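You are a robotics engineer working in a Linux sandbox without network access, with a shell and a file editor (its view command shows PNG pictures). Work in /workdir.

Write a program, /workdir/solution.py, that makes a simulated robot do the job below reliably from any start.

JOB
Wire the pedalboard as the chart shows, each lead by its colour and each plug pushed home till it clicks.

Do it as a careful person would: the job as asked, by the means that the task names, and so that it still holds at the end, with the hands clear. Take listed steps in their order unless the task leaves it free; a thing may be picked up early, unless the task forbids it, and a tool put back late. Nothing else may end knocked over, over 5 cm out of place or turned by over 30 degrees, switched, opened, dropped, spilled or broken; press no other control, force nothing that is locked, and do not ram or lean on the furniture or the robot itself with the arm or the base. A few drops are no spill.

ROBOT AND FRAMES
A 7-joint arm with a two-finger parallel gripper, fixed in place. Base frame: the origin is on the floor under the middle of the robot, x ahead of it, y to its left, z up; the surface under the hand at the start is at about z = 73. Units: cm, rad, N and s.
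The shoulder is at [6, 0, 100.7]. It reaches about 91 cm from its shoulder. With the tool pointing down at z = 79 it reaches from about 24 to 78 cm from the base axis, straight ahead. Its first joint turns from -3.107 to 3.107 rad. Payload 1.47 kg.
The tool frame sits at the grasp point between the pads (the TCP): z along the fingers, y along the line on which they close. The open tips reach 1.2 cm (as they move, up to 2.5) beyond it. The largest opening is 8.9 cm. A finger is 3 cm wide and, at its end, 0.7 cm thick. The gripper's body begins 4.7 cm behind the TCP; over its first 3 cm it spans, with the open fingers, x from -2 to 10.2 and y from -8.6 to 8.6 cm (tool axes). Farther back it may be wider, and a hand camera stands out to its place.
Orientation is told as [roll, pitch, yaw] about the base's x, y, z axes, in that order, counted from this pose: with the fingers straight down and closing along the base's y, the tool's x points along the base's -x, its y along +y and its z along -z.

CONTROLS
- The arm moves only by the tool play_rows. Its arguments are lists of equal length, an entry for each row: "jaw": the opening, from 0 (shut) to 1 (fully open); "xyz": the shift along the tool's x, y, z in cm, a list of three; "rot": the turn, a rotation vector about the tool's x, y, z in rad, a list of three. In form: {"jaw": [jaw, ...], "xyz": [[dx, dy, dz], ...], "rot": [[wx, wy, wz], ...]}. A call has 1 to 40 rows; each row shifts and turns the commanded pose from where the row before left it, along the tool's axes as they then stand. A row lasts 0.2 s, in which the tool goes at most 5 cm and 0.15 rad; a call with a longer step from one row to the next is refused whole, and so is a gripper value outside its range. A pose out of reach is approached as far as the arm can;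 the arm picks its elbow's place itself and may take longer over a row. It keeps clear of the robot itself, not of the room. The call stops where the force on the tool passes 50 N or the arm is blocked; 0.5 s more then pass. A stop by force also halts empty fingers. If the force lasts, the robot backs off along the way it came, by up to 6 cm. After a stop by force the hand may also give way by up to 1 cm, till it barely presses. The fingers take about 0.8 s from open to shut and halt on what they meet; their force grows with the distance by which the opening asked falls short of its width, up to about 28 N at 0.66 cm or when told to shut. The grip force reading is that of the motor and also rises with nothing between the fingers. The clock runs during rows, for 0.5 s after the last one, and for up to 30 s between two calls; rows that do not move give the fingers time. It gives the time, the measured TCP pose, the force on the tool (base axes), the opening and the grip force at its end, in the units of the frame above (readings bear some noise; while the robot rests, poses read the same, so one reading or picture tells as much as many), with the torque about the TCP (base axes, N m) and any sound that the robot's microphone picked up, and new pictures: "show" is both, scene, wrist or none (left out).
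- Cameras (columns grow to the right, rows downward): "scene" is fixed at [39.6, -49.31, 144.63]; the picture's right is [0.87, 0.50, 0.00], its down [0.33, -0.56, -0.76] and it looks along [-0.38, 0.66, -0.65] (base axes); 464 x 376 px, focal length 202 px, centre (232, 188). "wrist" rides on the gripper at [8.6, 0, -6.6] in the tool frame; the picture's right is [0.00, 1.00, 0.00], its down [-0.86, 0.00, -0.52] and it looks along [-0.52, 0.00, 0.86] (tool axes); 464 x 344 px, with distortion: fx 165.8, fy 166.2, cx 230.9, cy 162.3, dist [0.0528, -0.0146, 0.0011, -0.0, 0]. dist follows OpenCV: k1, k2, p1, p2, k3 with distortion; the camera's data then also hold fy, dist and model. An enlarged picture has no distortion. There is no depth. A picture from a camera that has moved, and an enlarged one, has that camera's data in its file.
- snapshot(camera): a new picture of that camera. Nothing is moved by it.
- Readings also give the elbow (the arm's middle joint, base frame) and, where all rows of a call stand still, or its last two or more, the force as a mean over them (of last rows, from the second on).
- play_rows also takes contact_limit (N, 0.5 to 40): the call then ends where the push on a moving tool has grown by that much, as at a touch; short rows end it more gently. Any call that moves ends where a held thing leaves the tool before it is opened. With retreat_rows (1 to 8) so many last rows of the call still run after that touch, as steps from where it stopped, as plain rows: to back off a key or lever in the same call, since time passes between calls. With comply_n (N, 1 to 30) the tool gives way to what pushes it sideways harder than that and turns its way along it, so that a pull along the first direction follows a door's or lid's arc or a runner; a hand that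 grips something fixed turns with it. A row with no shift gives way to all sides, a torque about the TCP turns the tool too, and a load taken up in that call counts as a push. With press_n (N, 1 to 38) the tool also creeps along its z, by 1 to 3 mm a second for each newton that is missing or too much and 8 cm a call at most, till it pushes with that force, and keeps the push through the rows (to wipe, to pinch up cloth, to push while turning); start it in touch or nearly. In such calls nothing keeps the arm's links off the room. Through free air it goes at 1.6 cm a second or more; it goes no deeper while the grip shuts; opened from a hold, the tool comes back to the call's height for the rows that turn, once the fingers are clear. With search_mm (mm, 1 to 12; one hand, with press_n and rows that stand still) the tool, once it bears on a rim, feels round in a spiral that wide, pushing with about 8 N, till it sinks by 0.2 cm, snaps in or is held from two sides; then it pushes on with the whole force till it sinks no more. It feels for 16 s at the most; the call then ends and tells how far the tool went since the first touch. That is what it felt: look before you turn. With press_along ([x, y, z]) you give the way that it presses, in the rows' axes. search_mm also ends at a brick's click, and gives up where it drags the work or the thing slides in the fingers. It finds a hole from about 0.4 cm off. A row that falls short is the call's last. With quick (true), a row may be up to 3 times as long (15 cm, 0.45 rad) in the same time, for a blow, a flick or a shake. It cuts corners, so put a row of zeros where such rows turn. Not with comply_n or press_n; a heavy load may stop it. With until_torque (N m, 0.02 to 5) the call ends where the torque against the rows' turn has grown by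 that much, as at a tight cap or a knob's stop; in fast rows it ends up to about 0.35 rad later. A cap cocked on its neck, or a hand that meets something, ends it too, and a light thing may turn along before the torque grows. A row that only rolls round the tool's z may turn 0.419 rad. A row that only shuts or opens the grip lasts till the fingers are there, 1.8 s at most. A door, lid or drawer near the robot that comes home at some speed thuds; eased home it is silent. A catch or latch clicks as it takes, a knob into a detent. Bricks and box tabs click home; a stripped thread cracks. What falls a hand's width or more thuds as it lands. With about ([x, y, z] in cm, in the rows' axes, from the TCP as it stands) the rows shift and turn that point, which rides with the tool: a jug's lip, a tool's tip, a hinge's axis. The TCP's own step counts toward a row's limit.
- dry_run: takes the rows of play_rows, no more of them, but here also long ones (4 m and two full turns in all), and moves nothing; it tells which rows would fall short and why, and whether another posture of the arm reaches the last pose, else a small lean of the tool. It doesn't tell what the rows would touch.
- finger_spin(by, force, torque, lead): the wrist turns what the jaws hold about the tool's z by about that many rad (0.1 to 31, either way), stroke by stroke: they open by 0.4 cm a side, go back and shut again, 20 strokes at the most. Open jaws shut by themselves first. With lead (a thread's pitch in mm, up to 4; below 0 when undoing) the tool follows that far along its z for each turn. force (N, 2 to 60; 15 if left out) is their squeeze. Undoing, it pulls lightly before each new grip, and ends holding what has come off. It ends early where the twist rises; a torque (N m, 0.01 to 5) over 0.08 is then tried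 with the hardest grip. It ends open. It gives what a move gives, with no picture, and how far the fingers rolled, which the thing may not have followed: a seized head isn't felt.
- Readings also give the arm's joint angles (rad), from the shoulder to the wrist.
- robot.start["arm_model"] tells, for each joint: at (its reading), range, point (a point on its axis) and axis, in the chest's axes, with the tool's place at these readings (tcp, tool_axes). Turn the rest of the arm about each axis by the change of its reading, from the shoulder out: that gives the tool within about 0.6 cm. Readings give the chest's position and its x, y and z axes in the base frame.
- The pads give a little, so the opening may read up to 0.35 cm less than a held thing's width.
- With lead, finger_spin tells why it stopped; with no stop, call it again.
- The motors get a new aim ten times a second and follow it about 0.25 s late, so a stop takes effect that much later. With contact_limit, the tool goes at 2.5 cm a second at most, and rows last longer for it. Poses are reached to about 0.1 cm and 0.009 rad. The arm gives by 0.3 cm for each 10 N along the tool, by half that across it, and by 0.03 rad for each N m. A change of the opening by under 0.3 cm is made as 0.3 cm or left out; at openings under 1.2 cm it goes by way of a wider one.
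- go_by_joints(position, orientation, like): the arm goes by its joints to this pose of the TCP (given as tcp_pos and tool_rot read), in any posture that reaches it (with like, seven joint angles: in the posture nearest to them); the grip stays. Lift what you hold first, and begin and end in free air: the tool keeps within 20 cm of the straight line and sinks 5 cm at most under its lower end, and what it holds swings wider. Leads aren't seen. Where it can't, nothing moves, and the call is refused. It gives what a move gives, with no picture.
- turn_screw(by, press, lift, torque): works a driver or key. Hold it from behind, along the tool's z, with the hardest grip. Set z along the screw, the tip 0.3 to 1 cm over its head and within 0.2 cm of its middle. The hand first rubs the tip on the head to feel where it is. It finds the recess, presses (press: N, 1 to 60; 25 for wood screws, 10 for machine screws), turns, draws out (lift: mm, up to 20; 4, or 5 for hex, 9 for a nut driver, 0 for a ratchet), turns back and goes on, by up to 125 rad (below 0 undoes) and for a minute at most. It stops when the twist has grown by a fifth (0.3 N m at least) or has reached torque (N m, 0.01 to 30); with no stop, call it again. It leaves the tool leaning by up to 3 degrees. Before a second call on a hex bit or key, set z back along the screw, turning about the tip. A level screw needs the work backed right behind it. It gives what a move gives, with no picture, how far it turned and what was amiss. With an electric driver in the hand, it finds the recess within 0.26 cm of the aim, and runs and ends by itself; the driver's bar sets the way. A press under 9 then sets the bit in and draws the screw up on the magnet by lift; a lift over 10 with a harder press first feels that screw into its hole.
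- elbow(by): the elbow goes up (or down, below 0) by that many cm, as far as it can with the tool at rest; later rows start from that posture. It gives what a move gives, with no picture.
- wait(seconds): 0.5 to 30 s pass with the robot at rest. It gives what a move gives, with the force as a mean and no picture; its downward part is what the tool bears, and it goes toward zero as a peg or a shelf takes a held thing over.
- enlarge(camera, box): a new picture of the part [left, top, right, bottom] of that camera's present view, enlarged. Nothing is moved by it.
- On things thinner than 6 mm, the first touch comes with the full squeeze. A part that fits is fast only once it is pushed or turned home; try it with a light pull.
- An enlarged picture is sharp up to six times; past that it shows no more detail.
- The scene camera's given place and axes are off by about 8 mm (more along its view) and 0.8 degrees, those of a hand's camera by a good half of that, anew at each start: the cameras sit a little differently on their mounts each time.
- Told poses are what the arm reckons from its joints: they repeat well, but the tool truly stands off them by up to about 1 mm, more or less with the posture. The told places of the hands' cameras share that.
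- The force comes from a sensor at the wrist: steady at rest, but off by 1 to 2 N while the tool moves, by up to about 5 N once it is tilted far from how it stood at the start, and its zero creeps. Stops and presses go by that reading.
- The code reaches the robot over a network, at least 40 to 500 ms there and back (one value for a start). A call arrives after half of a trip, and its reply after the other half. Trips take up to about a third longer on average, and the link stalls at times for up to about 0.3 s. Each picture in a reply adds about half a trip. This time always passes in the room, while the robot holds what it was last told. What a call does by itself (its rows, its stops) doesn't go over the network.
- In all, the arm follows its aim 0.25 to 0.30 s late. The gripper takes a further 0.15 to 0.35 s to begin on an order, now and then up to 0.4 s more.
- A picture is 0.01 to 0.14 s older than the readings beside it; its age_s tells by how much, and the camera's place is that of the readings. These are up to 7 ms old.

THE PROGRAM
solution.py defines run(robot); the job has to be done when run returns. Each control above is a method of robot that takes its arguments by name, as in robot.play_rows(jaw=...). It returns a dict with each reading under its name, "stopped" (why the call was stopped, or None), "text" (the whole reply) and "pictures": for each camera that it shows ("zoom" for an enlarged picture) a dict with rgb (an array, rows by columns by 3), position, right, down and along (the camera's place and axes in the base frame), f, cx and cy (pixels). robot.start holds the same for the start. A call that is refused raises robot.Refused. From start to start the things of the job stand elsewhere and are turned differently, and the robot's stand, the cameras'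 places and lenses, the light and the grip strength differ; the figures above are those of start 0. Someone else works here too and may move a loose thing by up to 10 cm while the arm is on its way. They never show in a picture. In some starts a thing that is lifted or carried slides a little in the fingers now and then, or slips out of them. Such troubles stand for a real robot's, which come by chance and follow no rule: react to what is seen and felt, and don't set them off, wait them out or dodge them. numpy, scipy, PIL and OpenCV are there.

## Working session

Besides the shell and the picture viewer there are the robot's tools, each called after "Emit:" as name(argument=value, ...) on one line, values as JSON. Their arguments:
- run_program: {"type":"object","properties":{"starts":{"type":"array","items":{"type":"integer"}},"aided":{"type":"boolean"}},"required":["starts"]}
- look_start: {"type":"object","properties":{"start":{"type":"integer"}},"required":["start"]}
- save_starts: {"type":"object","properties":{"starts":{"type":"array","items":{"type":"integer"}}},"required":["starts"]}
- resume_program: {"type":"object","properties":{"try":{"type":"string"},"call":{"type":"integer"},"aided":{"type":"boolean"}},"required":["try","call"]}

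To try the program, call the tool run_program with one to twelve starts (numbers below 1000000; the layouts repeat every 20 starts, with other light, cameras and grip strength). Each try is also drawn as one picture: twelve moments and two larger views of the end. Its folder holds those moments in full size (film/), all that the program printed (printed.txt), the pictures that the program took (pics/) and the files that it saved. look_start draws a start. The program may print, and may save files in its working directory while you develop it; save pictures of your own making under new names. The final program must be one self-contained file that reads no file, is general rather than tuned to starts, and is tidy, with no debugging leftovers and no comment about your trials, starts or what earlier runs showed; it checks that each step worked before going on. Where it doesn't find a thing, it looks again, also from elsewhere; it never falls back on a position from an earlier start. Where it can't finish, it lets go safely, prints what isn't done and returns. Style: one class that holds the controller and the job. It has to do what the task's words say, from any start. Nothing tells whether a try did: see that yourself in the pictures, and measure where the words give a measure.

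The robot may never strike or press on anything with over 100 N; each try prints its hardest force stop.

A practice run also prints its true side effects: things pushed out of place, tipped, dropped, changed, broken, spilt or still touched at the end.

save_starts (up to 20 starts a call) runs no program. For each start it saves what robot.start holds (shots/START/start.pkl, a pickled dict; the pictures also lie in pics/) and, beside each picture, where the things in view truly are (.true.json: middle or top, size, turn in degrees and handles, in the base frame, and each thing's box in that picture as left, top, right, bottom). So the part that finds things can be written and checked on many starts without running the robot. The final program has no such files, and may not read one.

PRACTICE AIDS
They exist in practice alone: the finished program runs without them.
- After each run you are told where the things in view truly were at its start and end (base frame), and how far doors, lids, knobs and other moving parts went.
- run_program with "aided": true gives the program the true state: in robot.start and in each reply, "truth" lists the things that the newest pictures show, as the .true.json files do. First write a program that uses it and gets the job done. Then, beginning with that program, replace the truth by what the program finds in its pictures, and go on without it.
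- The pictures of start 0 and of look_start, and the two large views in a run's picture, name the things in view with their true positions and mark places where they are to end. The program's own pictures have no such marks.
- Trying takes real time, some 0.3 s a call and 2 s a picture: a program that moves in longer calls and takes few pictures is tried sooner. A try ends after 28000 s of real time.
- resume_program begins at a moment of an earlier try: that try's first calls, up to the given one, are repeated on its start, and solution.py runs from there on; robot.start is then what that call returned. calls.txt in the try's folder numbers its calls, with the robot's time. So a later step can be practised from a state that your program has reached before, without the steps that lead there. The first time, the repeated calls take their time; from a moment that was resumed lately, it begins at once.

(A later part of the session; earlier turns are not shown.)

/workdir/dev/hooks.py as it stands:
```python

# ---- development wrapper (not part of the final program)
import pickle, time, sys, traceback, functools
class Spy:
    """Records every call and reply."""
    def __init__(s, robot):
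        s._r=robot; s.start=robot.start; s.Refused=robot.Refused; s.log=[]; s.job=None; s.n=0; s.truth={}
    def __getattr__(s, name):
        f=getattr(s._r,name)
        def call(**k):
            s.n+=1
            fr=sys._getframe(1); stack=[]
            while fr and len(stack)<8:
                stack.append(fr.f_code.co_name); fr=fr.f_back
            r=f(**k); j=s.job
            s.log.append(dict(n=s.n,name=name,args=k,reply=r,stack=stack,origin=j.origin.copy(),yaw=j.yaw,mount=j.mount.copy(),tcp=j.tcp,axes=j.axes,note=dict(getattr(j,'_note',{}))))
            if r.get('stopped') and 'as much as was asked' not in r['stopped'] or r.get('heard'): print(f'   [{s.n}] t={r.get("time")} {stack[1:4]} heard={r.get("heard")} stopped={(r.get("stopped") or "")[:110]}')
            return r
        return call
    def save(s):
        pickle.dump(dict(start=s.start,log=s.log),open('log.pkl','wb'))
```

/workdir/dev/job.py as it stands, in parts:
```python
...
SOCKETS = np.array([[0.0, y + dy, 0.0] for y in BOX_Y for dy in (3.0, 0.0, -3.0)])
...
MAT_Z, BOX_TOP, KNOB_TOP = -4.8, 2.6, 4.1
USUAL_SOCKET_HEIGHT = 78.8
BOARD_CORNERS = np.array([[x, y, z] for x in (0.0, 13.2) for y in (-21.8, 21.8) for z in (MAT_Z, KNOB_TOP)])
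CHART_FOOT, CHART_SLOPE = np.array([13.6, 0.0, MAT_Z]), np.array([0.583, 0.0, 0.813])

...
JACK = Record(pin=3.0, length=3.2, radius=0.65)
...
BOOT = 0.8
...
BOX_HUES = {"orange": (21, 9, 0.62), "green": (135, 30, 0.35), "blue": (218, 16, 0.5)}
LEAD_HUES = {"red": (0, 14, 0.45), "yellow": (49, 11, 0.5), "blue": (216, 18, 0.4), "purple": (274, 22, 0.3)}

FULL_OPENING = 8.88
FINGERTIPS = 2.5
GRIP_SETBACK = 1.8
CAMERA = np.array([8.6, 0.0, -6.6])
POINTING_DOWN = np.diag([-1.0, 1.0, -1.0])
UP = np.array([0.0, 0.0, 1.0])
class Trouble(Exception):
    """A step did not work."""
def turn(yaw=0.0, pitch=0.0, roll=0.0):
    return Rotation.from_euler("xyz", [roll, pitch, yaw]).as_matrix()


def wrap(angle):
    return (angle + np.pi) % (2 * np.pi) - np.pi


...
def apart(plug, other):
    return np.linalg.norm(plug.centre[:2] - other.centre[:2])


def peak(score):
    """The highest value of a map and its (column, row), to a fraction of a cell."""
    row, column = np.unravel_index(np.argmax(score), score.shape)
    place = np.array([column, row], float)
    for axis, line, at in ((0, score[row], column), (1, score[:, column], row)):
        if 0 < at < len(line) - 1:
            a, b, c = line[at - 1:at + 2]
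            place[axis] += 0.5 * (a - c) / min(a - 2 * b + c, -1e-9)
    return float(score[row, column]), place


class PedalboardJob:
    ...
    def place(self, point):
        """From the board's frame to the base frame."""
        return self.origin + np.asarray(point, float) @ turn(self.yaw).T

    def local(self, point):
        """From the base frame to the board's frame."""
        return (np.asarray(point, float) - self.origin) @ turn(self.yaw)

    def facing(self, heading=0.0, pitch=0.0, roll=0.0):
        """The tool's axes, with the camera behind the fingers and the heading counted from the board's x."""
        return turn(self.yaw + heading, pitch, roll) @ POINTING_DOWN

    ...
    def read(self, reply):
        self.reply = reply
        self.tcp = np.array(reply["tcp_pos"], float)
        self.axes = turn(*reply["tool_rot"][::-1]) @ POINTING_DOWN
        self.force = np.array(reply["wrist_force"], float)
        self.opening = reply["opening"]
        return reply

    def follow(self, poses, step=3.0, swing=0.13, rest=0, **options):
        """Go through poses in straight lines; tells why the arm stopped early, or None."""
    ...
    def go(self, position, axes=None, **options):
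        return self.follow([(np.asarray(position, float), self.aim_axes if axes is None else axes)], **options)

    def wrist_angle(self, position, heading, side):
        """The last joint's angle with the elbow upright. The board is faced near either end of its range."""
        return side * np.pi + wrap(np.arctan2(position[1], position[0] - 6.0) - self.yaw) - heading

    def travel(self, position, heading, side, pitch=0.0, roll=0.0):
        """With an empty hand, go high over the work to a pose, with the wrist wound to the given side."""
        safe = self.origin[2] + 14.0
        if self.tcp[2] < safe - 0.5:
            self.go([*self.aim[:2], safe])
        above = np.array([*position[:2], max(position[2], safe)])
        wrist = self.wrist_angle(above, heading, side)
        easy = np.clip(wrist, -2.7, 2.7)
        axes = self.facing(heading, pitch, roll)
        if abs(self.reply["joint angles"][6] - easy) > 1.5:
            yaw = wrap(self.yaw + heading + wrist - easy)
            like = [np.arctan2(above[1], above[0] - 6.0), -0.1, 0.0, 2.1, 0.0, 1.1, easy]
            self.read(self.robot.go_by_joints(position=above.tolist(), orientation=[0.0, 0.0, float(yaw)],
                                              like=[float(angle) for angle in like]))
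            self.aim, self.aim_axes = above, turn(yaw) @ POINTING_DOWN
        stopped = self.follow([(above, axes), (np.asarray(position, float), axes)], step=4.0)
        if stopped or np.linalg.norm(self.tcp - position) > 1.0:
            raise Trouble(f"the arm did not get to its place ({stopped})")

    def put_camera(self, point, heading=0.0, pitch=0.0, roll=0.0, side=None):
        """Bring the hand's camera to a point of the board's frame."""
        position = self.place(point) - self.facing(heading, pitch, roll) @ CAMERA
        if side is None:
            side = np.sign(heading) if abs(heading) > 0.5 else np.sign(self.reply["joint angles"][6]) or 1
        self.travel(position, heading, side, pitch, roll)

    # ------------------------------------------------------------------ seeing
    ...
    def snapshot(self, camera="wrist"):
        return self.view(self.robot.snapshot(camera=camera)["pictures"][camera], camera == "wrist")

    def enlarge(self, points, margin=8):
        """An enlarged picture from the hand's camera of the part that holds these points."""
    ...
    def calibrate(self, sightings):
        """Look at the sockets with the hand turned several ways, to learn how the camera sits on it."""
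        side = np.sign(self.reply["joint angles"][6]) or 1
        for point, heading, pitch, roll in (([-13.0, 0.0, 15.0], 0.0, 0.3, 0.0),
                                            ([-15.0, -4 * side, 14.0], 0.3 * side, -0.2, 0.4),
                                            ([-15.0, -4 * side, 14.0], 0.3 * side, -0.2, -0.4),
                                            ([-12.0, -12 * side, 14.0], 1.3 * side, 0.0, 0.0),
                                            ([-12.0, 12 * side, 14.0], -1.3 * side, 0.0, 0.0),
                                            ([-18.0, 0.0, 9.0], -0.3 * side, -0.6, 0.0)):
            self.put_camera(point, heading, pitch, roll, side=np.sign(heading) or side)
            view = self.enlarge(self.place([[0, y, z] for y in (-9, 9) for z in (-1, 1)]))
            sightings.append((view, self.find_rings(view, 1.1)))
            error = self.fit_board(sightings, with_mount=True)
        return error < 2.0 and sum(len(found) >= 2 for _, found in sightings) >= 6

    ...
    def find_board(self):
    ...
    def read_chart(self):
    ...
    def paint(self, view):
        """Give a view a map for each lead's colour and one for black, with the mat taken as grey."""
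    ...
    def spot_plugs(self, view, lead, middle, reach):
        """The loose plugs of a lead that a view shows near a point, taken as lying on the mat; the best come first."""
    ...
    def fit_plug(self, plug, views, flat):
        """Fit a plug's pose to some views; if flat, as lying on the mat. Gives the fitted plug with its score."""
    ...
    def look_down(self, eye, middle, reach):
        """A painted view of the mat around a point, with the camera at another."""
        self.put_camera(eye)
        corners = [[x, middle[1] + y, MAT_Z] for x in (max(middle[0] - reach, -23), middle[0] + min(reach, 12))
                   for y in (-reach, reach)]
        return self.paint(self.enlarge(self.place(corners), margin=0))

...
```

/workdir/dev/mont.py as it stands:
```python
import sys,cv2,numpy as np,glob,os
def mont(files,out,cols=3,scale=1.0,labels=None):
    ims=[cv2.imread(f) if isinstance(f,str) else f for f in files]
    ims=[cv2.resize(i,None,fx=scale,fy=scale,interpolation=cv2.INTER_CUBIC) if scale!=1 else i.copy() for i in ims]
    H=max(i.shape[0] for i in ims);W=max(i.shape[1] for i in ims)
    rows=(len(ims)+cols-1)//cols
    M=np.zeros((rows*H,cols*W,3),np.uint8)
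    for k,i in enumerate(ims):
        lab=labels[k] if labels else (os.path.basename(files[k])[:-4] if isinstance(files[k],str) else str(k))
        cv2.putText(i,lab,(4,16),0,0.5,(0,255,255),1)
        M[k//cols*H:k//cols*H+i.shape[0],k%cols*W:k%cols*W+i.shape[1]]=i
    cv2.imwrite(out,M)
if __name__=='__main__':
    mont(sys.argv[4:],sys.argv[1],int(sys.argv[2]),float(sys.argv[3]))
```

```bash
cd /workdir/dev; python3 - <<'E'
s=open('job.py').read()
s=s.replace('''{"red": (0, 14, 0.45), "yellow": (49, 11, 0.5), "blue": (216, 18, 0.4), "purple": (274, 22, 0.3)}''','''{"red": (2, 11, 0.4), "yellow": (54, 14, 0.38), "blue": (217, 16, 0.33), "purple": (273, 20, 0.27)}''')
s=s.replace('''BOARD_CORNERS = np.array([[x, y, z] for x in (0.0, 13.2) for y in (-21.8, 21.8) for z in (MAT_Z, KNOB_TOP)])
''','''BOARD_SECTION = [(0.0, z) for z in np.linspace(MAT_Z, BOX_TOP, 9)] + [(x, KNOB_TOP) for x in np.arange(1.1, 13.0, 1.5)]
BOARD_POINTS = np.array([[x, y, z] for x, z in BOARD_SECTION for y in np.arange(-21.5, 21.6, 0.5)])
''')
s=s.replace('''GRIP_SETBACK = 1.8
''','''GRIP_SETBACK = 1.8
WRIST_LIMIT = 3.05
''')
s=s.replace('''def peak(score):''','''def axis_of(plug):
    return turn(plug.heading, plug.pitch)[:, 0]


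def gap_to_hand(points, opening):
    """How far points in the tool's frame lie outside the gripper."""
    x, y, height = points[:, 0], np.abs(points[:, 1]), -points[:, 2]
    outer = np.interp(height, [-FINGERTIPS, -0.7, 1.67, 2.9, 4.0, 4.7],
                      [opening / 2 + 0.7, opening / 2 + 1.3, 2.8, 4.0, 6.0, 6.5])
    to_fingers = np.max([np.abs(x) - 1.6, (y - outer) * np.where(height > 1.67, 0.6, 1.0), opening / 2 - y,
                         -FINGERTIPS - height], 0)
    return np.minimum(to_fingers, np.max([-2.2 - x, x - 11.0, y - 6.5, 4.4 - height], 0))


def peak(score):''')
s=s.replace('''    def wrist_angle(self''','''    def open_to(self, width):
        self.jaw = width / FULL_OPENING
        self.follow([], rest=1)

    def wrist_angle(self''')
s+='''
    # ------------------------------------------------------------------ taking a plug

    def obstacles(self, plug):
        """Points round a plug that the hand has to miss, each with the room that it needs."""
        points, room = [BOARD_POINTS], [np.full(len(BOARD_POINTS), 0.15)]
        for lead in self.leads:
            kind = lead.kind
            for socket in lead.plugged:
                points.append(SOCKETS[socket] - np.linspace(0, kind.length + BOOT, 9)[:, None] * [1, 0, 0])
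                room.append(np.r_[[kind.radius] * 7, 0.3, 0.3])
            for other in lead.loose:
                if lead is not plug.lead or apart(plug, other) > 1.0:
                    along = np.linspace(-kind.length / 2 - BOOT, kind.length / 2 + kind.pin, 9)
                    points.append(other.centre + along[:, None] * axis_of(other))
                    room.append(np.full(9, kind.radius))
        return np.concatenate(points), np.concatenate(room)

    def plan_grip(self, plug):
        """The most upright grip on a plug that leaves the hand room, in the board's frame."""
        kind, (points, room), grips = plug.lead.kind, self.obstacles(plug), []
        opening = 2 * kind.radius + 0.8
        for roll in (0.0, 0.06, -0.06, 0.12, -0.12, 0.17, -0.17, 0.22, -0.22):
            axes = turn(plug.heading, plug.pitch, roll) @ POINTING_DOWN
            off_mat = plug.centre[2] - MAT_Z - 1.5 * abs(np.sin(plug.pitch))
            overlap = min(off_mat - 0.1 - (kind.radius + 1.0) * abs(np.sin(roll)), kind.radius + 0.1)
            position = plug.centre - axes @ [kind.length / 2 - GRIP_SETBACK, 0.0, FINGERTIPS - overlap]
            gap = np.min(gap_to_hand((points - position) @ axes, opening) - room)
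            grips.append(Record(position=position, axes=axes, roll=roll, opening=opening, gap=gap,
                                cost=abs(roll) + 2 * max(0.1 - gap, 0)))
        return min(grips, key=lambda grip: grip.cost)

    def hover(self, plug, grip, height):
        """Stand over a plug, ready to take it."""
        position = self.place(grip.position - height * grip.axes[:, 2])
        self.jaw = grip.opening / FULL_OPENING
        side = -np.sign(wrap(self.wrist_angle(position, plug.heading, 0)))
        self.travel(position, plug.heading, side, plug.pitch, grip.roll)

    def close_look(self, plug):
        """Measure a plug's pose from two sides; the hand ends over it. None if it isn't there."""
        lead = plug.lead
        eye = plug.centre + [-5.0, 5.0 * np.sign(plug.centre[1] or 1), 0.0]
        first = self.look_down([*eye[:2], 17.0], plug.centre, 8.0)
        seen = self.spot_plugs(first, lead, plug.centre, 9.0)
        if not seen:
            return None
        plug = self.fit_plug(min(seen, key=lambda other: apart(plug, other)), [first], flat=True)
        self.hover(plug, self.plan_grip(plug), 6.0)
        around = plug.centre + np.array([[x, y, 0.0] for x in (-3.5, 3.5) for y in (-3.5, 3.5)]) @ turn(plug.heading).T
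        second = self.paint(self.enlarge(self.place(around), margin=0))
        flat, free = (self.fit_plug(plug, [first, second], flat) for flat in (True, False))
        self._fits = flat, free
        plug = free if free.score > flat.score + 0.08 else flat
        return plug if plug.score > 0.45 else None

    def take(self, plug):
        """Grip a plug that the hand stands over; gives the middle of its body in the tool's frame."""
        grip, kind = self.plan_grip(plug), plug.lead.kind
        position, axes = self.place(grip.position), turn(self.yaw) @ grip.axes
        self.go(position - 4.0 * axes[:, 2], axes)
        self.go(position, step=0.4, contact_limit=5.0)
        if (position - self.tcp) @ axes[:, 2] > 0.2:
            raise Trouble("something is in the way of the fingers")
        self.open_to(0.0)
        if abs(self.opening - 2 * kind.radius) > 0.25:
            raise Trouble("the fingers did not close on the plug")
        return (self.place(plug.centre) - self.tcp) @ self.axes * [1, 0, 1]

    # ------------------------------------------------------------------ plugging in

    def holding(self, held, centre, heading=0.0):
        """The hand's pose that puts the held plug, level, at a point of the board's frame."""
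        axes = self.facing(heading)
        return self.place(centre) - axes @ held, axes

    def carry(self, plug, held, socket):
        """Lift the held plug, take it over the other leads and lower it in front of its socket."""
        kind = plug.lead.kind
        reach = kind.length / 2 + kind.pin
        tip = plug.centre + reach * axis_of(plug)
        back = min(-4.5 - tip[0], 0.0) if abs(tip[1]) < 23 else 0.0
        raised = self.aim - 0.8 * self.aim_axes[:, 2] + turn(self.yaw)[:, 0] * back
        lifted = np.array([*raised[:2], self.origin[2] + 5.0]) - 1.0 * self.aim_axes[:, 2] * [1, 1, 0]
        poses = [(self.aim - 0.8 * self.aim_axes[:, 2], self.aim_axes), (raised, self.aim_axes), (lifted, self.aim_axes)]
        over, _ = self.holding(held, SOCKETS[socket] + [-reach - 4.0, 0.0, 3.0])
        side = -np.sign(wrap(self.wrist_angle(self.tcp, plug.heading, 0)))
        heading = self.wrist_angle(self.tcp, 0.0, side) - side * np.pi
        heading = wrap(plug.heading - heading) + heading
        if abs(self.wrist_angle(over, 0.0, side)) > WRIST_LIMIT + 0.35:
            heading -= side * 2 * np.pi
        for part in np.linspace(0, 1, 5)[1:]:
            poses.append((lifted + part * (over - lifted), self.facing(heading * (1 - part))))
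        poses.append(self.holding(held, SOCKETS[socket] + [-reach - 1.4, 0.0, 3.0]))
        stopped = self.follow(poses, step=1.5, swing=0.12)
        stopped = stopped or self.go(*self.holding(held, SOCKETS[socket] + [-reach - 1.4, 0.0, 0.0]), step=0.5, contact_limit=8.0)
        if stopped:
            raise Trouble(f"the plug did not get to its socket ({stopped})")

    def look_in_hand(self, held):
        return self.enlarge([self.tcp + self.axes @ (held + [x, y, 0.0]) for x in (-7.0, 3.5) for y in (-2, 2)], margin=0)

    def push_home(self, kind, held, socket):
        """Push the held plug straight into its socket; tells whether it clicked."""
        forward = turn(self.yaw)[:, 0]
        home, axes = self.holding(held, SOCKETS[socket] - [kind.length / 2, 0.0, 0.0])
        shift = np.zeros(3)
        for gap in (0.8, 0.3):
            lag = self.aim - self.tcp
            shift = 0.5 * (shift + lag - (lag @ forward) * forward)
            self.go(home + shift - (kind.pin + gap) * forward, axes, step=0.3)
        rest, depth = self.force, -kind.pin + 0.2
        while depth < 1.2:
            depth += 0.6 if depth < -0.5 else 0.25
            self.go(home + shift + depth * forward, step=0.2)
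            push = (rest - self.force) @ forward
            self._push = depth, (self.tcp - home) @ turn(self.yaw), (self.force - rest) @ turn(self.yaw)
            if self.reply.get("heard"):
                return True
            if push > 24:
                break
        return False

    def let_go(self, kind):
        """Take the push off, open the fingers and rise."""
        self.go(self.tcp)
        self.open_to(2 * kind.radius + 0.8)
        back = self.aim - 0.2 * turn(self.yaw)[:, 0]
        self.follow([(back, self.aim_axes), (back + 6.0 * UP, self.aim_axes)], step=1.5)

    def choose(self, lead):
        """The plug to take next and its socket, so that the lead's ends don't cross."""
        options = []
        for plug in lead.loose:
            others = [other for other in lead.loose if other is not plug]
            on_left = bool(others) and np.cross(axis_of(plug), plug.centre - others[0].centre)[2] > 0
            socket = min(lead.free) if on_left else max(lead.free)
            cost = np.linalg.norm(plug.centre - SOCKETS[socket]) + 100 * self.plan_grip(plug).cost
            options.append((cost, plug, socket))
        return min(options, key=lambda option: option[0])[1:]

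    def plug_in(self, lead):
        if len(lead.loose) < len(lead.free):
            self.survey(self.leads)
        if not lead.loose:
            raise Trouble("no loose plug was found")
        guess, socket = self.choose(lead)
        plug = self.close_look(guess)
        if plug is None:
            raise Trouble("the plug is not where it was")
        held = self.take(plug)
        lead.loose = []
        self.carry(plug, held, socket)
        self.look_in_hand(held)
        if not self.push_home(lead.kind, held, socket):
            self.go(self.aim - (lead.kind.pin + 2.0) * turn(self.yaw)[:, 0])
            raise Trouble("the plug did not click")
        self.let_go(lead.kind)
        lead.free.remove(socket)
        lead.plugged.append(socket)

    def turn_of(self, lead):
        """Soft leads that lie where the stiff ones will arch go first, the other soft ones last."""
        aside = np.mean([abs(plug.centre[1]) for plug in lead.loose] or [40.0])
        return 1 if lead.kind is JACK else 0 if aside < 13 else 2, aside

    def run(self):
        self.find_board()
        self.read_chart()
        self.survey(self.leads)
        for lead in sorted(self.leads, key=self.turn_of):
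            for _ in range(4):
                try:
                    if lead.free:
                        self.plug_in(lead)
                except Trouble as trouble:
                    print(f"{lead.colour} lead: {trouble}")
                    lead.loose = []
                    self.open_to(2.4)
                    self.go(self.aim + 5.0 * UP)
        self.put_camera([-16.0, 0.0, 25.0])
        self.snapshot()
'''
open('job.py','w').write(s)
E
cat > exp2.py <<'E'
np.set_printoptions(precision=2,suppress=True,linewidth=220)
class Dev(PedalboardJob):
    def tr(s,colour,near):
        for e in s.robot.log[::-1]:
            T=e['reply'].get('truth')
            if T:
                c=[s.local(t['centre']) for t in T if t['name'].startswith(colour) and 'plug' in t['name']]
                return min([near-x for x in c],key=np.linalg.norm) if c else None
    def t(s): return f"[{s.robot.n} t={s.reply['time']}]"
    def calibrate(s,sg):
        r=super().calibrate(sg); print(s.t(),'board',r,s.origin,round(s.yaw,4),s.mount.round(3).tolist()); return r
    def survey(s,*a,**k):
        super().survey(*a,**k); print(s.t(),'survey',' '.join(f"{l.colour[0]}{p.centre[:2].round(1)}h{p.heading:.1f}" for l in s.leads for p in l.loose))
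    def close_look(s,g):
        s._fits=()
        p=super().close_look(g)
        for f in s._fits:
            k=f.lead.kind; print(s.t(),'  fit',f.lead.colour,f.centre,f"h{f.heading:.2f} p{f.pitch:.2f} s{f.score:.2f}",'err',s.tr(f.lead.colour,f.centre+axis_of(f)*(k.pin-.8)/2))
        return p
    def take(s,p):
        g=s.plan_grip(p)
        try: h=super().take(p); return h
        finally: print(s.t(),f'  take roll {g.roll} gap {g.gap:.2f} open {s.opening}',s.local(s.tcp)-g.position,s.force,'j7',s.reply['joint angles'][6])
    def look_in_hand(s,held):
        s._note={'held':held}
        v=super().look_in_hand(held); s._note={}
        c=s.local(s.tcp+s.axes@held); k=s._lead.kind
        print(s.t(),'  in hand',held,'at',c,'err',s.tr(s._lead.colour,c+[(k.pin-.8)/2,0,0]),'open',s.opening,'q',np.round(s.reply['joint angles'],1))
        return v
    def plug_in(s,l): s._lead=l; return super().plug_in(l)
    def push_home(s,k,h,so):
        r=super().push_home(k,h,so); print(s.t(),'  push',so,r,f'{s._push[0]:.2f}',*s._push[1:],'max',max(np.linalg.norm(e['reply']['wrist_force']) for e in s.robot.log[-8:] if e['name']=='play_rows').round(1)); return r
def run(robot):
    spy=Spy(robot); j=Dev(spy); spy.job=j
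    try: j.run()
    finally: spy.save()
E
cat > build.sh <<'E'
#!/bin/sh
cd /workdir; cat dev/job.py dev/hooks.py dev/${1:-exp2}.py > solution.py; python3 -m py_compile solution.py && echo built
E
chmod +x build.sh; ./build.sh
```

```text
built
```

Emit:
run_program(starts=[18,7], aided=true)

```text
start 18: the program crashed; ended at 45 s after 28 calls; force stops 0; side effects: none; picture: runs/008_start18/film.png
truly, at the start (base frame, cm): red patch lead middle [12.8, 54.5, 74.3]; red jack plug middle [19.6, 45.0, 74.7], turned 118.0 degrees; red jack plug middle [22.3, 47.7, 74.7], turned 134.0 degrees; blue patch lead middle [54.2, 13.2, 74.3]; blue jack plug middle [45.8, 18.9, 74.7], turned 127.0 degrees; blue jack plug middle [48.4, 21.6, 74.7], turned 169.0 degrees; yellow power lead middle [5.5, 50.4, 74.2]; yellow power plug middle [10.7, 42.7, 74.5], turned 140.0 degrees; yellow power plug middle [13.3, 45.3, 74.5], turned 141.0 degrees; white power lead middle [29.4, 26.6, 74.2]; white power plug middle [21.4, 31.9, 74.5], turned 129.0 degrees; white power plug middle [24.1, 34.6, 74.5], turned 134.0 degrees; purple power lead middle [49.6, 6.4, 74.2]
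truly, at the end (base frame, cm): red patch lead middle [12.8, 54.5, 74.3]; red jack plug middle [19.6, 45.0, 74.7], turned 118.0 degrees; red jack plug middle [22.3, 47.7, 74.7], turned 134.0 degrees; blue patch lead middle [54.2, 13.2, 74.3]; blue jack plug middle [48.4, 21.6, 74.7], turned 169.0 degrees; yellow power lead middle [5.5, 50.4, 74.2]; yellow power plug middle [10.7, 42.7, 74.5], turned 140.0 degrees; pedalboard middle [43.6, 43.6, 78.4], turned -45.0 degrees; wiring chart middle [55.2, 55.2, 87.3], turned -45.0 degrees; grey job board middle [43.6, 43.6, 73.5], turned -45.0 degrees
[24 t=39.2] board True [38.91 38.89 78.83] 0.7849 [0.527, -0.267, -1.38, -0.003, -0.002, 0.005]
Traceback (most recent call last):
  File "solution.py", line 768, in run
    try: j.run()
         ~~~~~^^
  File "solution.py", line 700, in run
    self.survey(self.leads)
    ~~~~~~~~~~~^^^^^^^^^^^^
  File "solution.py", line 746, in survey
    super().survey(*a,**k); print(s.t(),'survey',' '.join(f"{l.colour[0]}{p.centre[:2].round(1)}h{p.heading:.1f}" for l in s.leads for p in l.loose))
    ~~~~~~~~~~~~~~^^^^^^^^
  File "solution.py", line 523, in survey
    view = self.look_down([eye_x, y, 21.0], [-10.0, y], 18.0)
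  File "solution.py", line 514, in look_down
    self.put_camera(eye)
    ~~~~~~~~~~~~~~~^^^^^
  File "solution.py", line 194, in put_camera
    self.travel(position, heading, side, pitch, roll)
    ~~~~~~~~~~~^^^^^^^^^^^^^^^^^^^^^^^^^^^^^^^^^^^^^^
  File "solution.py", line 187, in travel
    raise Trouble(f"the arm did not get to its place ({stopped})")
<run_path>.Trouble: the arm did not get to its place (None)

start 7: the program crashed; ended at 50 s after 28 calls; force stops 0; side effects: none; picture: runs/008_start7/film.png
truly, at the start (base frame, cm): red patch lead middle [16.4, 72.2, 74.3]; red jack plug middle [23.1, 62.7, 74.7], turned 118.0 degrees; red jack plug middle [25.8, 65.4, 74.7], turned 134.0 degrees; blue patch lead middle [57.7, 30.9, 74.3]; blue jack plug middle [49.3, 36.6, 74.7], turned 127.0 degrees; blue jack plug middle [52.0, 39.2, 74.7], turned 169.0 degrees; yellow power lead middle [9.0, 68.1, 74.2]; yellow power plug middle [14.2, 60.3, 74.5], turned 140.0 degrees; yellow power plug middle [16.9, 63.0, 74.5], turned 141.0 degrees; white power lead middle [33.0, 44.3, 74.2]; purple power lead middle [53.2, 24.1, 74.2]; purple power plug middle [44.1, 30.5, 74.5], turned 135.0 degrees; purple power plug middle [46.8, 33.1, 74.5], turned 135.0 degrees
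truly, at the end (base frame, cm): red patch lead middle [16.4, 72.2, 74.3]; red jack plug middle [23.1, 62.7, 74.7], turned 118.0 degrees; red jack plug middle [25.8, 65.4, 74.7], turned 134.0 degrees; blue patch lead middle [57.7, 30.9, 74.3]; blue jack plug middle [49.3, 36.6, 74.7], turned 127.0 degrees; blue jack plug middle [52.0, 39.2, 74.7], turned 169.0 degrees; yellow power lead middle [9.0, 68.1, 74.2]; yellow power plug middle [14.2, 60.3, 74.5], turned 140.0 degrees; yellow power plug middle [16.9, 63.0, 74.5], turned 141.0 degrees; white power lead middle [33.0, 44.3, 74.2]; pedalboard middle [47.1, 61.2, 78.4], turned -45.0 degrees; grey job board middle [47.1, 61.3, 73.5], turned -45.0 degrees; wiring chart middle [58.8, 72.9, 87.3], turned -45.0 degrees
[24 t=42.4] board True [42.42 56.42 78.82] 0.7848 [0.324, 0.266, -0.852, -0.001, -0.005, 0.002]
Traceback (most recent call last):
  File "solution.py", line 768, in run
    try: j.run()
         ~~~~~^^
  File "solution.py", line 700, in run
    self.survey(self.leads)
    ~~~~~~~~~~~^^^^^^^^^^^^
  File "solution.py", line 746, in survey
    super().survey(*a,**k); print(s.t(),'survey',' '.join(f"{l.colour[0]}{p.centre[:2].round(1)}h{p.heading:.1f}" for l in s.leads for p in l.loose))
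    ~~~~~~~~~~~~~~^^^^^^^^
  File "solution.py", line 523, in survey
    view = self.look_down([eye_x, y, 21.0], [-10.0, y], 18.0)
  File "solution.py", line 514, in look_down
    self.put_camera(eye)
    ~~~~~~~~~~~~~~~^^^^^
  File "solution.py", line 194, in put_camera
    self.travel(position, heading, side, pitch, roll)
    ~~~~~~~~~~~^^^^^^^^^^^^^^^^^^^^^^^^^^^^^^^^^^^^^^
  File "solution.py", line 187, in travel
    raise Trouble(f"the arm did not get to its place ({stopped})")
<run_path>.Trouble: the arm did not get to its place (None)
```

```bash
cd /workdir/dev; python3 - <<'E'
s=open('job.py').read()
s=s.replace('''        if abs(self.reply["joint angles"][6] - easy) > 1.5:
''','''        joints = self.reply["joint angles"]
        if abs(joints[6] - easy) > 1.5 or abs(joints[2]) > 0.7:
''')
s=s.replace('''        if side is None:
            side = np.sign(heading) if abs(heading) > 0.5 else np.sign(self.reply["joint angles"][6]) or 1
        self.travel(position, heading, side, pitch, roll)
''','''        side = 1 if self.reply["joint angles"][6] > 0 else -1
        if abs(self.wrist_angle(position, heading, side)) > WRIST_LIMIT + 0.2:
            side = -side
        self.travel(position, heading, side, pitch, roll)
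''')
s=s.replace("def put_camera(self, point, heading=0.0, pitch=0.0, roll=0.0, side=None):","def put_camera(self, point, heading=0.0, pitch=0.0, roll=0.0):")
s=s.replace("self.put_camera(point, heading, pitch, roll, side=np.sign(heading) or side)","self.put_camera(point, heading, pitch, roll)")
s=s.replace('''        self.put_camera(eye)
''','''        side = 1 if self.reply["joint angles"][6] > 0 else -1
        excess = abs(self.wrist_angle(self.place(eye), 0.0, side)) - 2.95
        self.put_camera(eye, side * excess if 0 < excess < 0.6 else 0.0)
''')
open('job.py','w').write(s)
E
./build.sh
```

```text
built
```

Emit:
run_program(starts=[18,7], aided=true)

```text
start 18: the program ran to its end; ended at 673 s after 310 calls; force stops 0; side effects: none; picture: runs/009_start18/film.png
truly, at the start (base frame, cm): red patch lead middle [12.8, 54.5, 74.3]; red jack plug middle [19.6, 45.0, 74.7], turned 118.0 degrees; red jack plug middle [22.3, 47.7, 74.7], turned 134.0 degrees; blue patch lead middle [54.2, 13.2, 74.3]; blue jack plug middle [45.8, 18.9, 74.7], turned 127.0 degrees; blue jack plug middle [48.4, 21.6, 74.7], turned 169.0 degrees; yellow power lead middle [5.5, 50.4, 74.2]; yellow power plug middle [10.7, 42.7, 74.5], turned 140.0 degrees; yellow power plug middle [13.3, 45.3, 74.5], turned 141.0 degrees; white power lead middle [29.4, 26.6, 74.2]; white power plug middle [21.4, 31.9, 74.5], turned 129.0 degrees; white power plug middle [24.1, 34.6, 74.5], turned 134.0 degrees; purple power lead middle [49.6, 6.4, 74.2]
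truly, at the end (base frame, cm): red patch lead middle [27.9, 37.3, 77.2]; red jack plug middle [40.2, 37.0, 78.8], turned 56.0 degrees; red jack plug middle [29.4, 47.6, 78.8], turned 129.0 degrees; blue patch lead middle [38.8, 24.2, 77.7]; blue jack plug middle [44.4, 32.7, 78.8], turned -163.0 degrees; blue jack plug middle [47.6, 29.4, 78.8], turned -46.0 degrees; yellow power lead middle [22.8, 41.3, 76.8]; yellow power plug middle [32.3, 44.0, 78.8], turned 135.0 degrees; yellow power plug middle [26.9, 49.4, 78.8], turned -10.0 degrees; white power lead middle [35.7, 33.1, 76.4]; white power plug middle [34.4, 41.9, 78.8], turned 168.0 degrees; white power plug middle [41.9, 34.4, 78.8], turned -45.0 degrees; purple power lead middle [36.3, 26.2, 76.7]; purple power plug middle [36.5, 39.7, 78.8], turned 135.0 degrees; purple power plug middle [49.4, 26.9, 78.8], turned 146.0 degrees; pedalboard middle [43.6, 43.6, 78.4], turned -45.0 degrees
opped=
[201 t=440.2]   push 9 True 0.35 [-0.    0.02 -0.01] [-8.2   0.57  0.9 ] max 12.7
[212 t=460.4]   fit purple [-13.49 -19.66  -4.25] h1.57 p0.00 s0.82 err [ 0.05 -0.02  0.1 ]
[212 t=460.4]   fit purple [-13.5  -19.71  -4.1 ] h1.56 p0.18 s0.87 err [ 0.04 -0.07  0.24]
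[215 t=466.4]   take roll 0.0 gap 1.46 open 1.05 [0.03 0.02 0.03] [-0.3  0.  -0.3] j7 1.197
[218 t=474.3]   in hand [-0.58  0.    2.08] at [ -3.57 -15.86   0.04] err [-0.    0.04  0.09] open 1.09 q [ 0.4  0.3  0.1  2.2 -0.   0.7  2.9]
   [224] t=483.0 ['go', 'push_home', 'push_home'] heard=snap stopped=
[224 t=483.0]   push 10 True 0.60 [0.05 0.01 0.03] [-12.3    1.71   5.3 ] max 16.5
[235 t=508.6] survey y[-17.2  22.7]h-1.6 y[-13.4  22.7]h-1.6 p[-17.7 -19.5]h1.6
[241 t=526.0]   fit purple [-17.65 -19.57  -4.25] h1.55 p0.00 s0.87 err [ 0.06 -0.01 -0.  ]
[241 t=526.0]   fit purple [-17.66 -19.59  -4.13] h1.53 p0.18 s0.90 err [ 0.05 -0.02  0.11]
[244 t=531.9]   take roll 0.0 gap 5.82 open 1.12 [-0.02 -0.03 -0.01] [-0.4  0.1 -0.4] j7 1.133
[247 t=541.8]   in hand [-0.62 -0.    2.04] at [-3.56  2.24 -0.09] err [-0.02  0.03  0.06] open 1.12 q [ 2.1  0.6 -1.2  2.2  0.8  0.9  2.7]
   [252] t=549.2 ['go', 'push_home', 'push_home'] heard=snap stopped=
[252 t=549.2]   push 5 True 0.35 [0.03 0.01 0.02] [-8.27 -0.63  3.2 ] max 12.7
[263 t=569.4]   fit yellow [-13.43  22.69  -4.25] h-1.56 p0.00 s0.88 err [ 0.14 -0.04  0.1 ]
[263 t=569.4]   fit yellow [-13.43  22.69  -4.21] h-1.55 p0.07 s0.88 err [ 0.13 -0.03  0.14]
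[266 t=575.4]   take roll 0.0 gap 1.40 open 1.05 [-0.02  0.05 -0.02] [-0.2  0.2 -0.5] j7 -0.935
[269 t=583.2]   in hand [-0.64  0.    2.03] at [-3.59 15.91 -0.08] err [ 0.09 -0.01 -0.03] open 1.09 q [ 1.1  0.3  0.1  2.1 -0.1  0.7 -2.7]
   [275] t=591.9 ['go', 'push_home', 'push_home'] heard=snap stopped=
[275 t=591.9]   push 1 True 0.60 [ 0.13  0.02 -0.02] [-11.31  -1.26   4.6 ] max 15.9
[286 t=616.9] survey y[-17.6  21.6]h-2.8
[293 t=642.3]   fit yellow [-17.65  21.64  -4.25] h-2.83 p0.00 s0.87 err [ 0.09 -0.04  0.1 ]
[293 t=642.3]   fit yellow [-17.65  21.65  -4.19] h-2.82 p0.04 s0.87 err [ 0.09 -0.04  0.16]
[296 t=648.5]   take roll 0.0 gap 3.04 open 1.05 [-0.03  0.02  0.01] [-0.3  0.1 -0.4] j7 0.389
[299 t=658.1]   in hand [-0.58  0.    2.06] at [-3.55  8.32 -0.07] err [-0.15  0.04  0.08] open 1.09 q [ 1.   0.3  0.1  2.2 -0.   0.7 -2.9]
   [304] t=665.5 ['go', 'push_home', 'push_home'] heard=snap stopped=
[304 t=665.5]   push 3 True 0.35 [-0.06  0.01  0.02] [-9.83 -1.9   6.1 ] max 16.0

start 7: the program crashed; ended at 48 s after 28 calls; force stops 0; side effects: none; picture: runs/009_start7/film.png
truly, at the start (base frame, cm): red patch lead middle [16.4, 72.2, 74.3]; red jack plug middle [23.1, 62.7, 74.7], turned 118.0 degrees; red jack plug middle [25.8, 65.4, 74.7], turned 134.0 degrees; blue patch lead middle [57.7, 30.9, 74.3]; blue jack plug middle [49.3, 36.6, 74.7], turned 127.0 degrees; blue jack plug middle [52.0, 39.2, 74.7], turned 169.0 degrees; yellow power lead middle [9.0, 68.1, 74.2]; yellow power plug middle [14.2, 60.3, 74.5], turned 140.0 degrees; yellow power plug middle [16.9, 63.0, 74.5], turned 141.0 degrees; white power lead middle [33.0, 44.3, 74.2]; purple power lead middle [53.2, 24.1, 74.2]; purple power plug middle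 [44.1, 30.5, 74.5], turned 135.0 degrees; purple power plug middle [46.8, 33.1, 74.5], turned 135.0 degrees
truly, at the end (base frame, cm): red patch lead middle [16.4, 72.2, 74.3]; red jack plug middle [23.1, 62.7, 74.7], turned 118.0 degrees; red jack plug middle [25.8, 65.4, 74.7], turned 134.0 degrees; blue jack plug middle [52.0, 39.2, 74.7], turned 169.0 degrees; yellow power lead middle [9.0, 68.1, 74.2]; yellow power plug middle [14.2, 60.3, 74.5], turned 140.0 degrees; yellow power plug middle [16.9, 63.0, 74.5], turned 141.0 degrees; white power lead middle [33.0, 44.3, 74.2]; white power plug middle [27.7, 52.2, 74.5], turned 134.0 degrees; pedalboard middle [47.1, 61.2, 78.4], turned -45.0 degrees; grey job board middle [47.1, 61.3, 73.5], turned -45.0 degrees; wiring chart middle [58.8, 72.9, 87.3], turned -45.0 degrees
[26 t=45.1] board True [42.43 56.4  78.83] 0.7849 [0.32, 0.254, -0.854, -0.001, -0.005, 0.002]
Traceback (most recent call last):
  File "solution.py", line 772, in run
    try: j.run()
         ~~~~~^^
  File "solution.py", line 703, in run
    self.read_chart()
    ~~~~~~~~~~~~~~~^^
  File "solution.py", line 413, in read_chart
    self.put_camera(point, pitch=pitch)
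    ~~~~~~~~~~~~~~~^^^^^^^^^^^^^^^^^^^^
  File "solution.py", line 196, in put_camera
    self.travel(position, heading, side, pitch, roll)
    ~~~~~~~~~~~^^^^^^^^^^^^^^^^^^^^^^^^^^^^^^^^^^^^^^
  File "solution.py", line 183, in travel
    self.read(self.robot.go_by_joints(position=above.tolist(), orientation=[0.0, 0.0, float(yaw)],
              ~~~~~~~~~~~~~~~~~~~~~~~^^^^^^^^^^^^^^^^^^^^^^^^^^^^^^^^^^^^^^^^^^^^^^^^^^^^^^^^^^^^^
  File "solution.py", line 731, in call
    r=f(**k); j=s.job
Refused: it found no way there; nothing moved
```

```bash
cd /workdir; grep -v heard=snap runs/009_start18/printed.txt | cut -c1-190 | head -48
```

```text
[25 t=41.5] board True [38.91 38.9  78.85] 0.7864 [0.525, -0.277, -1.396, -0.004, -0.002, 0.004]
[36 t=72.3] survey y[-13.4  22.7]h-1.6 y[-17.2  22.6]h-1.6 r[-5.4 19. ]h-1.6 r[-9.2 19. ]h-1.6 w[-13.5   7.4]h1.6 w[-17.3   7.4]h1.6 p[-13.5 -19.6]h1.6 p[-17.3 -19.6]h1.6 b[ -5.5 -20. ]h1.6 
[43 t=94.1]   fit white [-17.23   7.31  -4.25] h1.58 p0.00 s0.79 err [ 0.09 -0.06  0.1 ]
[43 t=94.1]   fit white [-17.25   7.32  -4.1 ] h1.57 p0.21 s0.86 err [ 0.08 -0.05  0.23]
[46 t=100.1]   take roll 0.0 gap 1.37 open 1.05 [-0.02  0.05  0.  ] [ 0.2 -0.2 -0.2] j7 1.93
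[49 t=108.3]   in hand [-0.55 -0.    2.05] at [-3.6   5.24 -0.06] err [ 0.01 -0.    0.08] open 1.09 q [ 2.   0.5 -1.   2.2  0.6  0.8  2.9]
[54 t=115.7]   push 4 True 0.35 [-0.03  0.01  0.04] [-9.69 -0.06  3.6 ] max 14.7
[66 t=147.8] survey y[-13.4  22.7]h-1.6 y[-17.2  22.7]h-1.6 r[-5.4 19. ]h-1.6 r[-9.2 19. ]h-1.6 w[-12.3   8.1]h2.3 p[-13.5 -19.7]h1.6 p[-17.3 -19.7]h1.6 b[ -5.5 -20.1]h1.6 b[ -9.3 -20.1]h1.6
[73 t=168.3]   fit white [-12.22   8.15  -4.25] h2.23 p0.00 s0.75 err [ 0.04 -0.01  0.1 ]
[73 t=168.3]   fit white [-12.26   8.17  -4.08] h2.20 p0.29 s0.82 err [0.01 0.01 0.24]
[76 t=174.5]   take roll -0.06 gap 0.19 open 1.09 [0.01 0.05 0.07] [ 0.  -0.4 -0.1] j7 1.187
[79 t=183.2]   in hand [-0.57  0.    2.21] at [-3.58 -5.37 -0.01] err [-0.1  -0.01  0.04] open 1.09 q [ 1.2  0.3 -0.4  2.2  0.2  0.7  3. ]
[84 t=190.6]   push 7 True 0.35 [-0.05 -0.   -0.01] [-9.05 -0.13  3.2 ] max 14.8
[94 t=210.3]   fit red [-9.24 19.05 -4.15] h-1.57 p0.00 s0.84 err [ 0.09 -0.03 -0.  ]
[94 t=210.3]   fit red [-9.24 19.1  -4.04] h-1.57 p0.03 s0.86 err [0.08 0.02 0.07]
[97 t=216.3]   take roll 0.0 gap 1.25 open 1.36 [-0.02 -0.   -0.03] [ 0.1 -0.3 -0.2] j7 -0.965
[100 t=224.3]   in hand [-0.19  0.    1.92] at [-6.   -2.36  0.05] err [ 0.06  0.03 -0.  ] open 1.36 q [ 0.2  0.2  0.6  2.3 -0.2  0.6 -2.9]
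[109 t=237.4]   push 6 True 0.35 [ 0.06  0.02 -0.03] [-7.99  0.64  3.5 ] max 14.6
[121 t=269.7] survey y[-13.4  22.7]h-1.6 y[-17.2  22.7]h-1.6 r[-5.7 15.8]h0.9 p[-13.5 -19.7]h1.6 p[-17.3 -19.7]h1.6 b[ -5.5 -20.1]h1.6 b[ -9.3 -20.1]h1.6
[127 t=284.8]   fit red [-5.74 15.76 -4.15] h0.85 p0.00 s0.79 err [ 0.08  0.03 -0.  ]
[127 t=284.8]   fit red [-5.82 15.71 -3.93] h0.82 p0.07 s0.84 err [ 0.01 -0.04  0.14]
[130 t=291.0]   take roll -0.12 gap 0.35 open 1.39 [ 0.03 -0.04 -0.01] [ 0.2 -0.5 -0.4] j7 2.845
[134 t=306.2]   in hand [-0.21  0.    2.13] at [-5.95 12.88 -0.12] err [0.09 0.   0.03] open 1.36 q [ 0.8  0.3  0.3  2.2 -0.1  0.7 -2.7]
[143 t=319.4]   push 2 True 0.35 [ 0.05  0.02 -0.03] [-7.99 -0.63  3.5 ] max 13.4
[153 t=339.6]   fit blue [ -9.29 -20.05  -4.15] h1.57 p0.00 s0.83 err [-0.    0.05 -0.  ]
[153 t=339.6]   fit blue [ -9.3  -20.07  -4.1 ] h1.57 p0.01 s0.83 err [-0.01  0.04  0.04]
[156 t=345.3]   take roll 0.0 gap 1.21 open 1.36 [-0.05  0.01 -0.03] [ 0.1 -0.3 -0.4] j7 1.19
[159 t=353.1]   in hand [-0.18 -0.    1.92] at [-6.04 -8.28  0.08] err [0.03 0.05 0.03] open 1.36 q [ 0.6  0.2  0.   2.3 -0.   0.6  3.1]
[168 t=366.4]   push 8 True 0.35 [ 0.02  0.03 -0.  ] [-7.5  -0.84  3.3 ] max 15.4
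[179 t=392.1] survey y[-13.4  22.6]h-1.6 y[-17.2  22.6]h-1.6 p[-13.5 -19.8]h1.6 p[-17.3 -19.7]h1.6 b[ -7.3 -16.2]h-0.7
[186 t=414.4]   fit blue [ -7.43 -16.08  -4.15] h-0.70 p0.00 s0.75 err [ 0.16 -0.04 -0.  ]
[186 t=414.4]   fit blue [ -7.54 -16.09  -3.85] h-0.67 p0.09 s0.81 err [ 0.06 -0.03  0.2 ]
[189 t=420.4]   take roll 0.0 gap 1.15 open 1.39 [-0.01  0.    0.  ] [-0.1  0.1 -0.4] j7 -2.71
[192 t=426.8]   in hand [-0.21  0.    1.95] at [ -6.   -12.89  -0.06] err [ 0.15  0.03 -0.01] open 1.39 q [-0.5  0.5  1.1  2.3 -0.6  0.8 -2.9]
[201 t=440.2]   push 9 True 0.35 [-0.    0.02 -0.01] [-8.2   0.57  0.9 ] max 12.7
[212 t=460.4]   fit purple [-13.49 -19.66  -4.25] h1.57 p0.00 s0.82 err [ 0.05 -0.02  0.1 ]
[212 t=460.4]   fit purple [-13.5  -19.71  -4.1 ] h1.56 p0.18 s0.87 err [ 0.04 -0.07  0.24]
[215 t=466.4]   take roll 0.0 gap 1.46 open 1.05 [0.03 0.02 0.03] [-0.3  0.  -0.3] j7 1.197
[218 t=474.3]   in hand [-0.58  0.    2.08] at [ -3.57 -15.86   0.04] err [-0.    0.04  0.09] open 1.09 q [ 0.4  0.3  0.1  2.2 -0.   0.7  2.9]
[224 t=483.0]   push 10 True 0.60 [0.05 0.01 0.03] [-12.3    1.71   5.3 ] max 16.5
[235 t=508.6] survey y[-17.2  22.7]h-1.6 y[-13.4  22.7]h-1.6 p[-17.7 -19.5]h1.6
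[241 t=526.0]   fit purple [-17.65 -19.57  -4.25] h1.55 p0.00 s0.87 err [ 0.06 -0.01 -0.  ]
[241 t=526.0]   fit purple [-17.66 -19.59  -4.13] h1.53 p0.18 s0.90 err [ 0.05 -0.02  0.11]
[244 t=531.9]   take roll 0.0 gap 5.82 open 1.12 [-0.02 -0.03 -0.01] [-0.4  0.1 -0.4] j7 1.133
[247 t=541.8]   in hand [-0.62 -0.    2.04] at [-3.56  2.24 -0.09] err [-0.02  0.03  0.06] open 1.12 q [ 2.1  0.6 -1.2  2.2  0.8  0.9  2.7]
[252 t=549.2]   push 5 True 0.35 [0.03 0.01 0.02] [-8.27 -0.63  3.2 ] max 12.7
[263 t=569.4]   fit yellow [-13.43  22.69  -4.25] h-1.56 p0.00 s0.88 err [ 0.14 -0.04  0.1 ]
[263 t=569.4]   fit yellow [-13.43  22.69  -4.21] h-1.55 p0.07 s0.88 err [ 0.13 -0.03  0.14]
```

View /workdir/runs/009_start18/film.png

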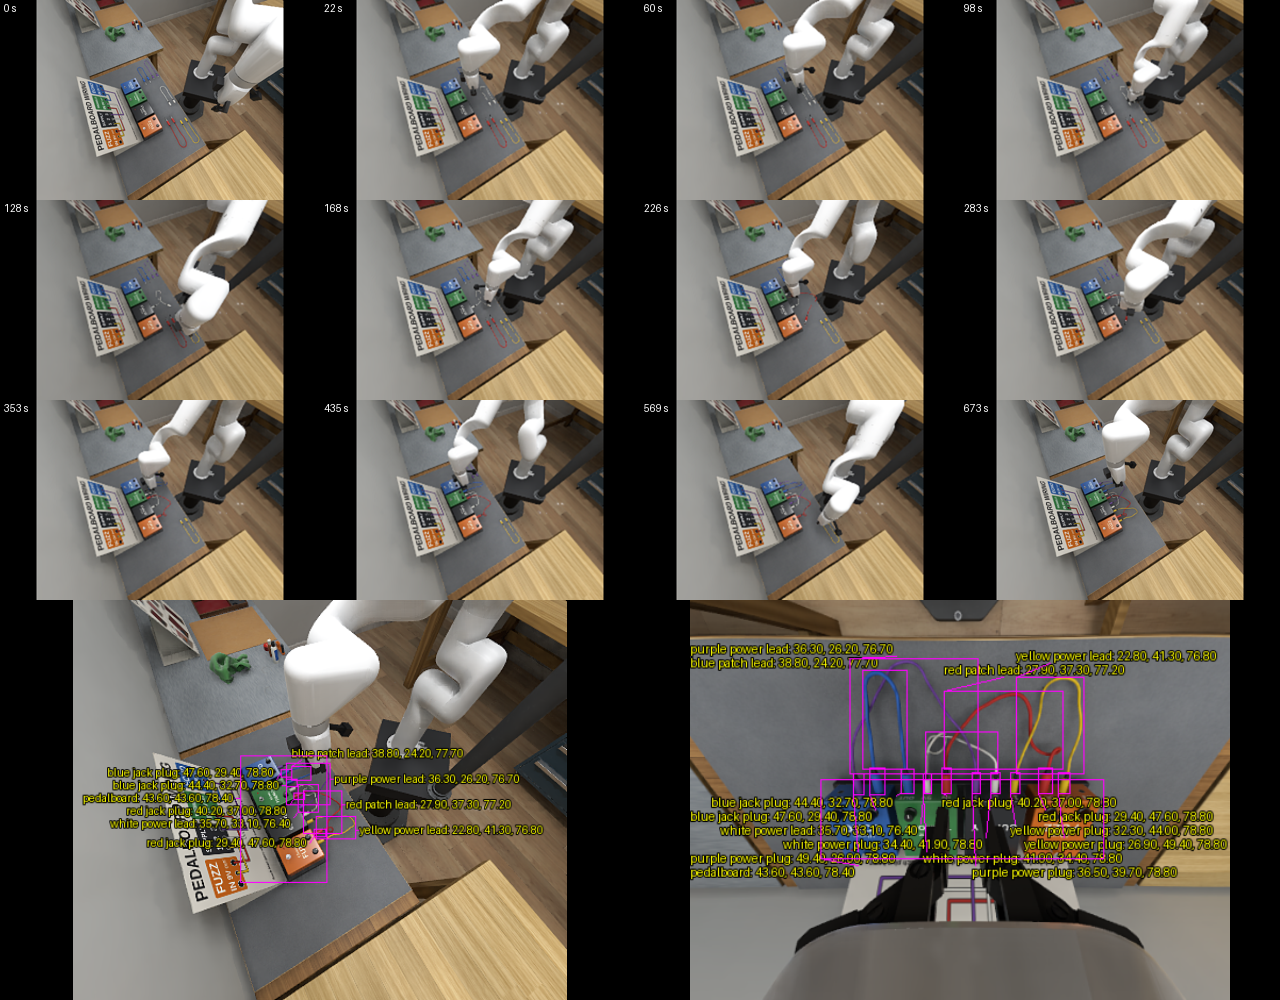

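```bash
cd /workdir; python3 dev/lg.py 009_start18 0 999 6 0.6 close_look,look_in_hand; cp dev/a.png dev/b.png;  python3 dev/lg.py 009_start18 60 999 4 0.85 survey; cp runs/009_start18/pics/$(ls runs/009_start18/pics | grep png | tail -1) dev/c.png
```

```text
(no output)
```

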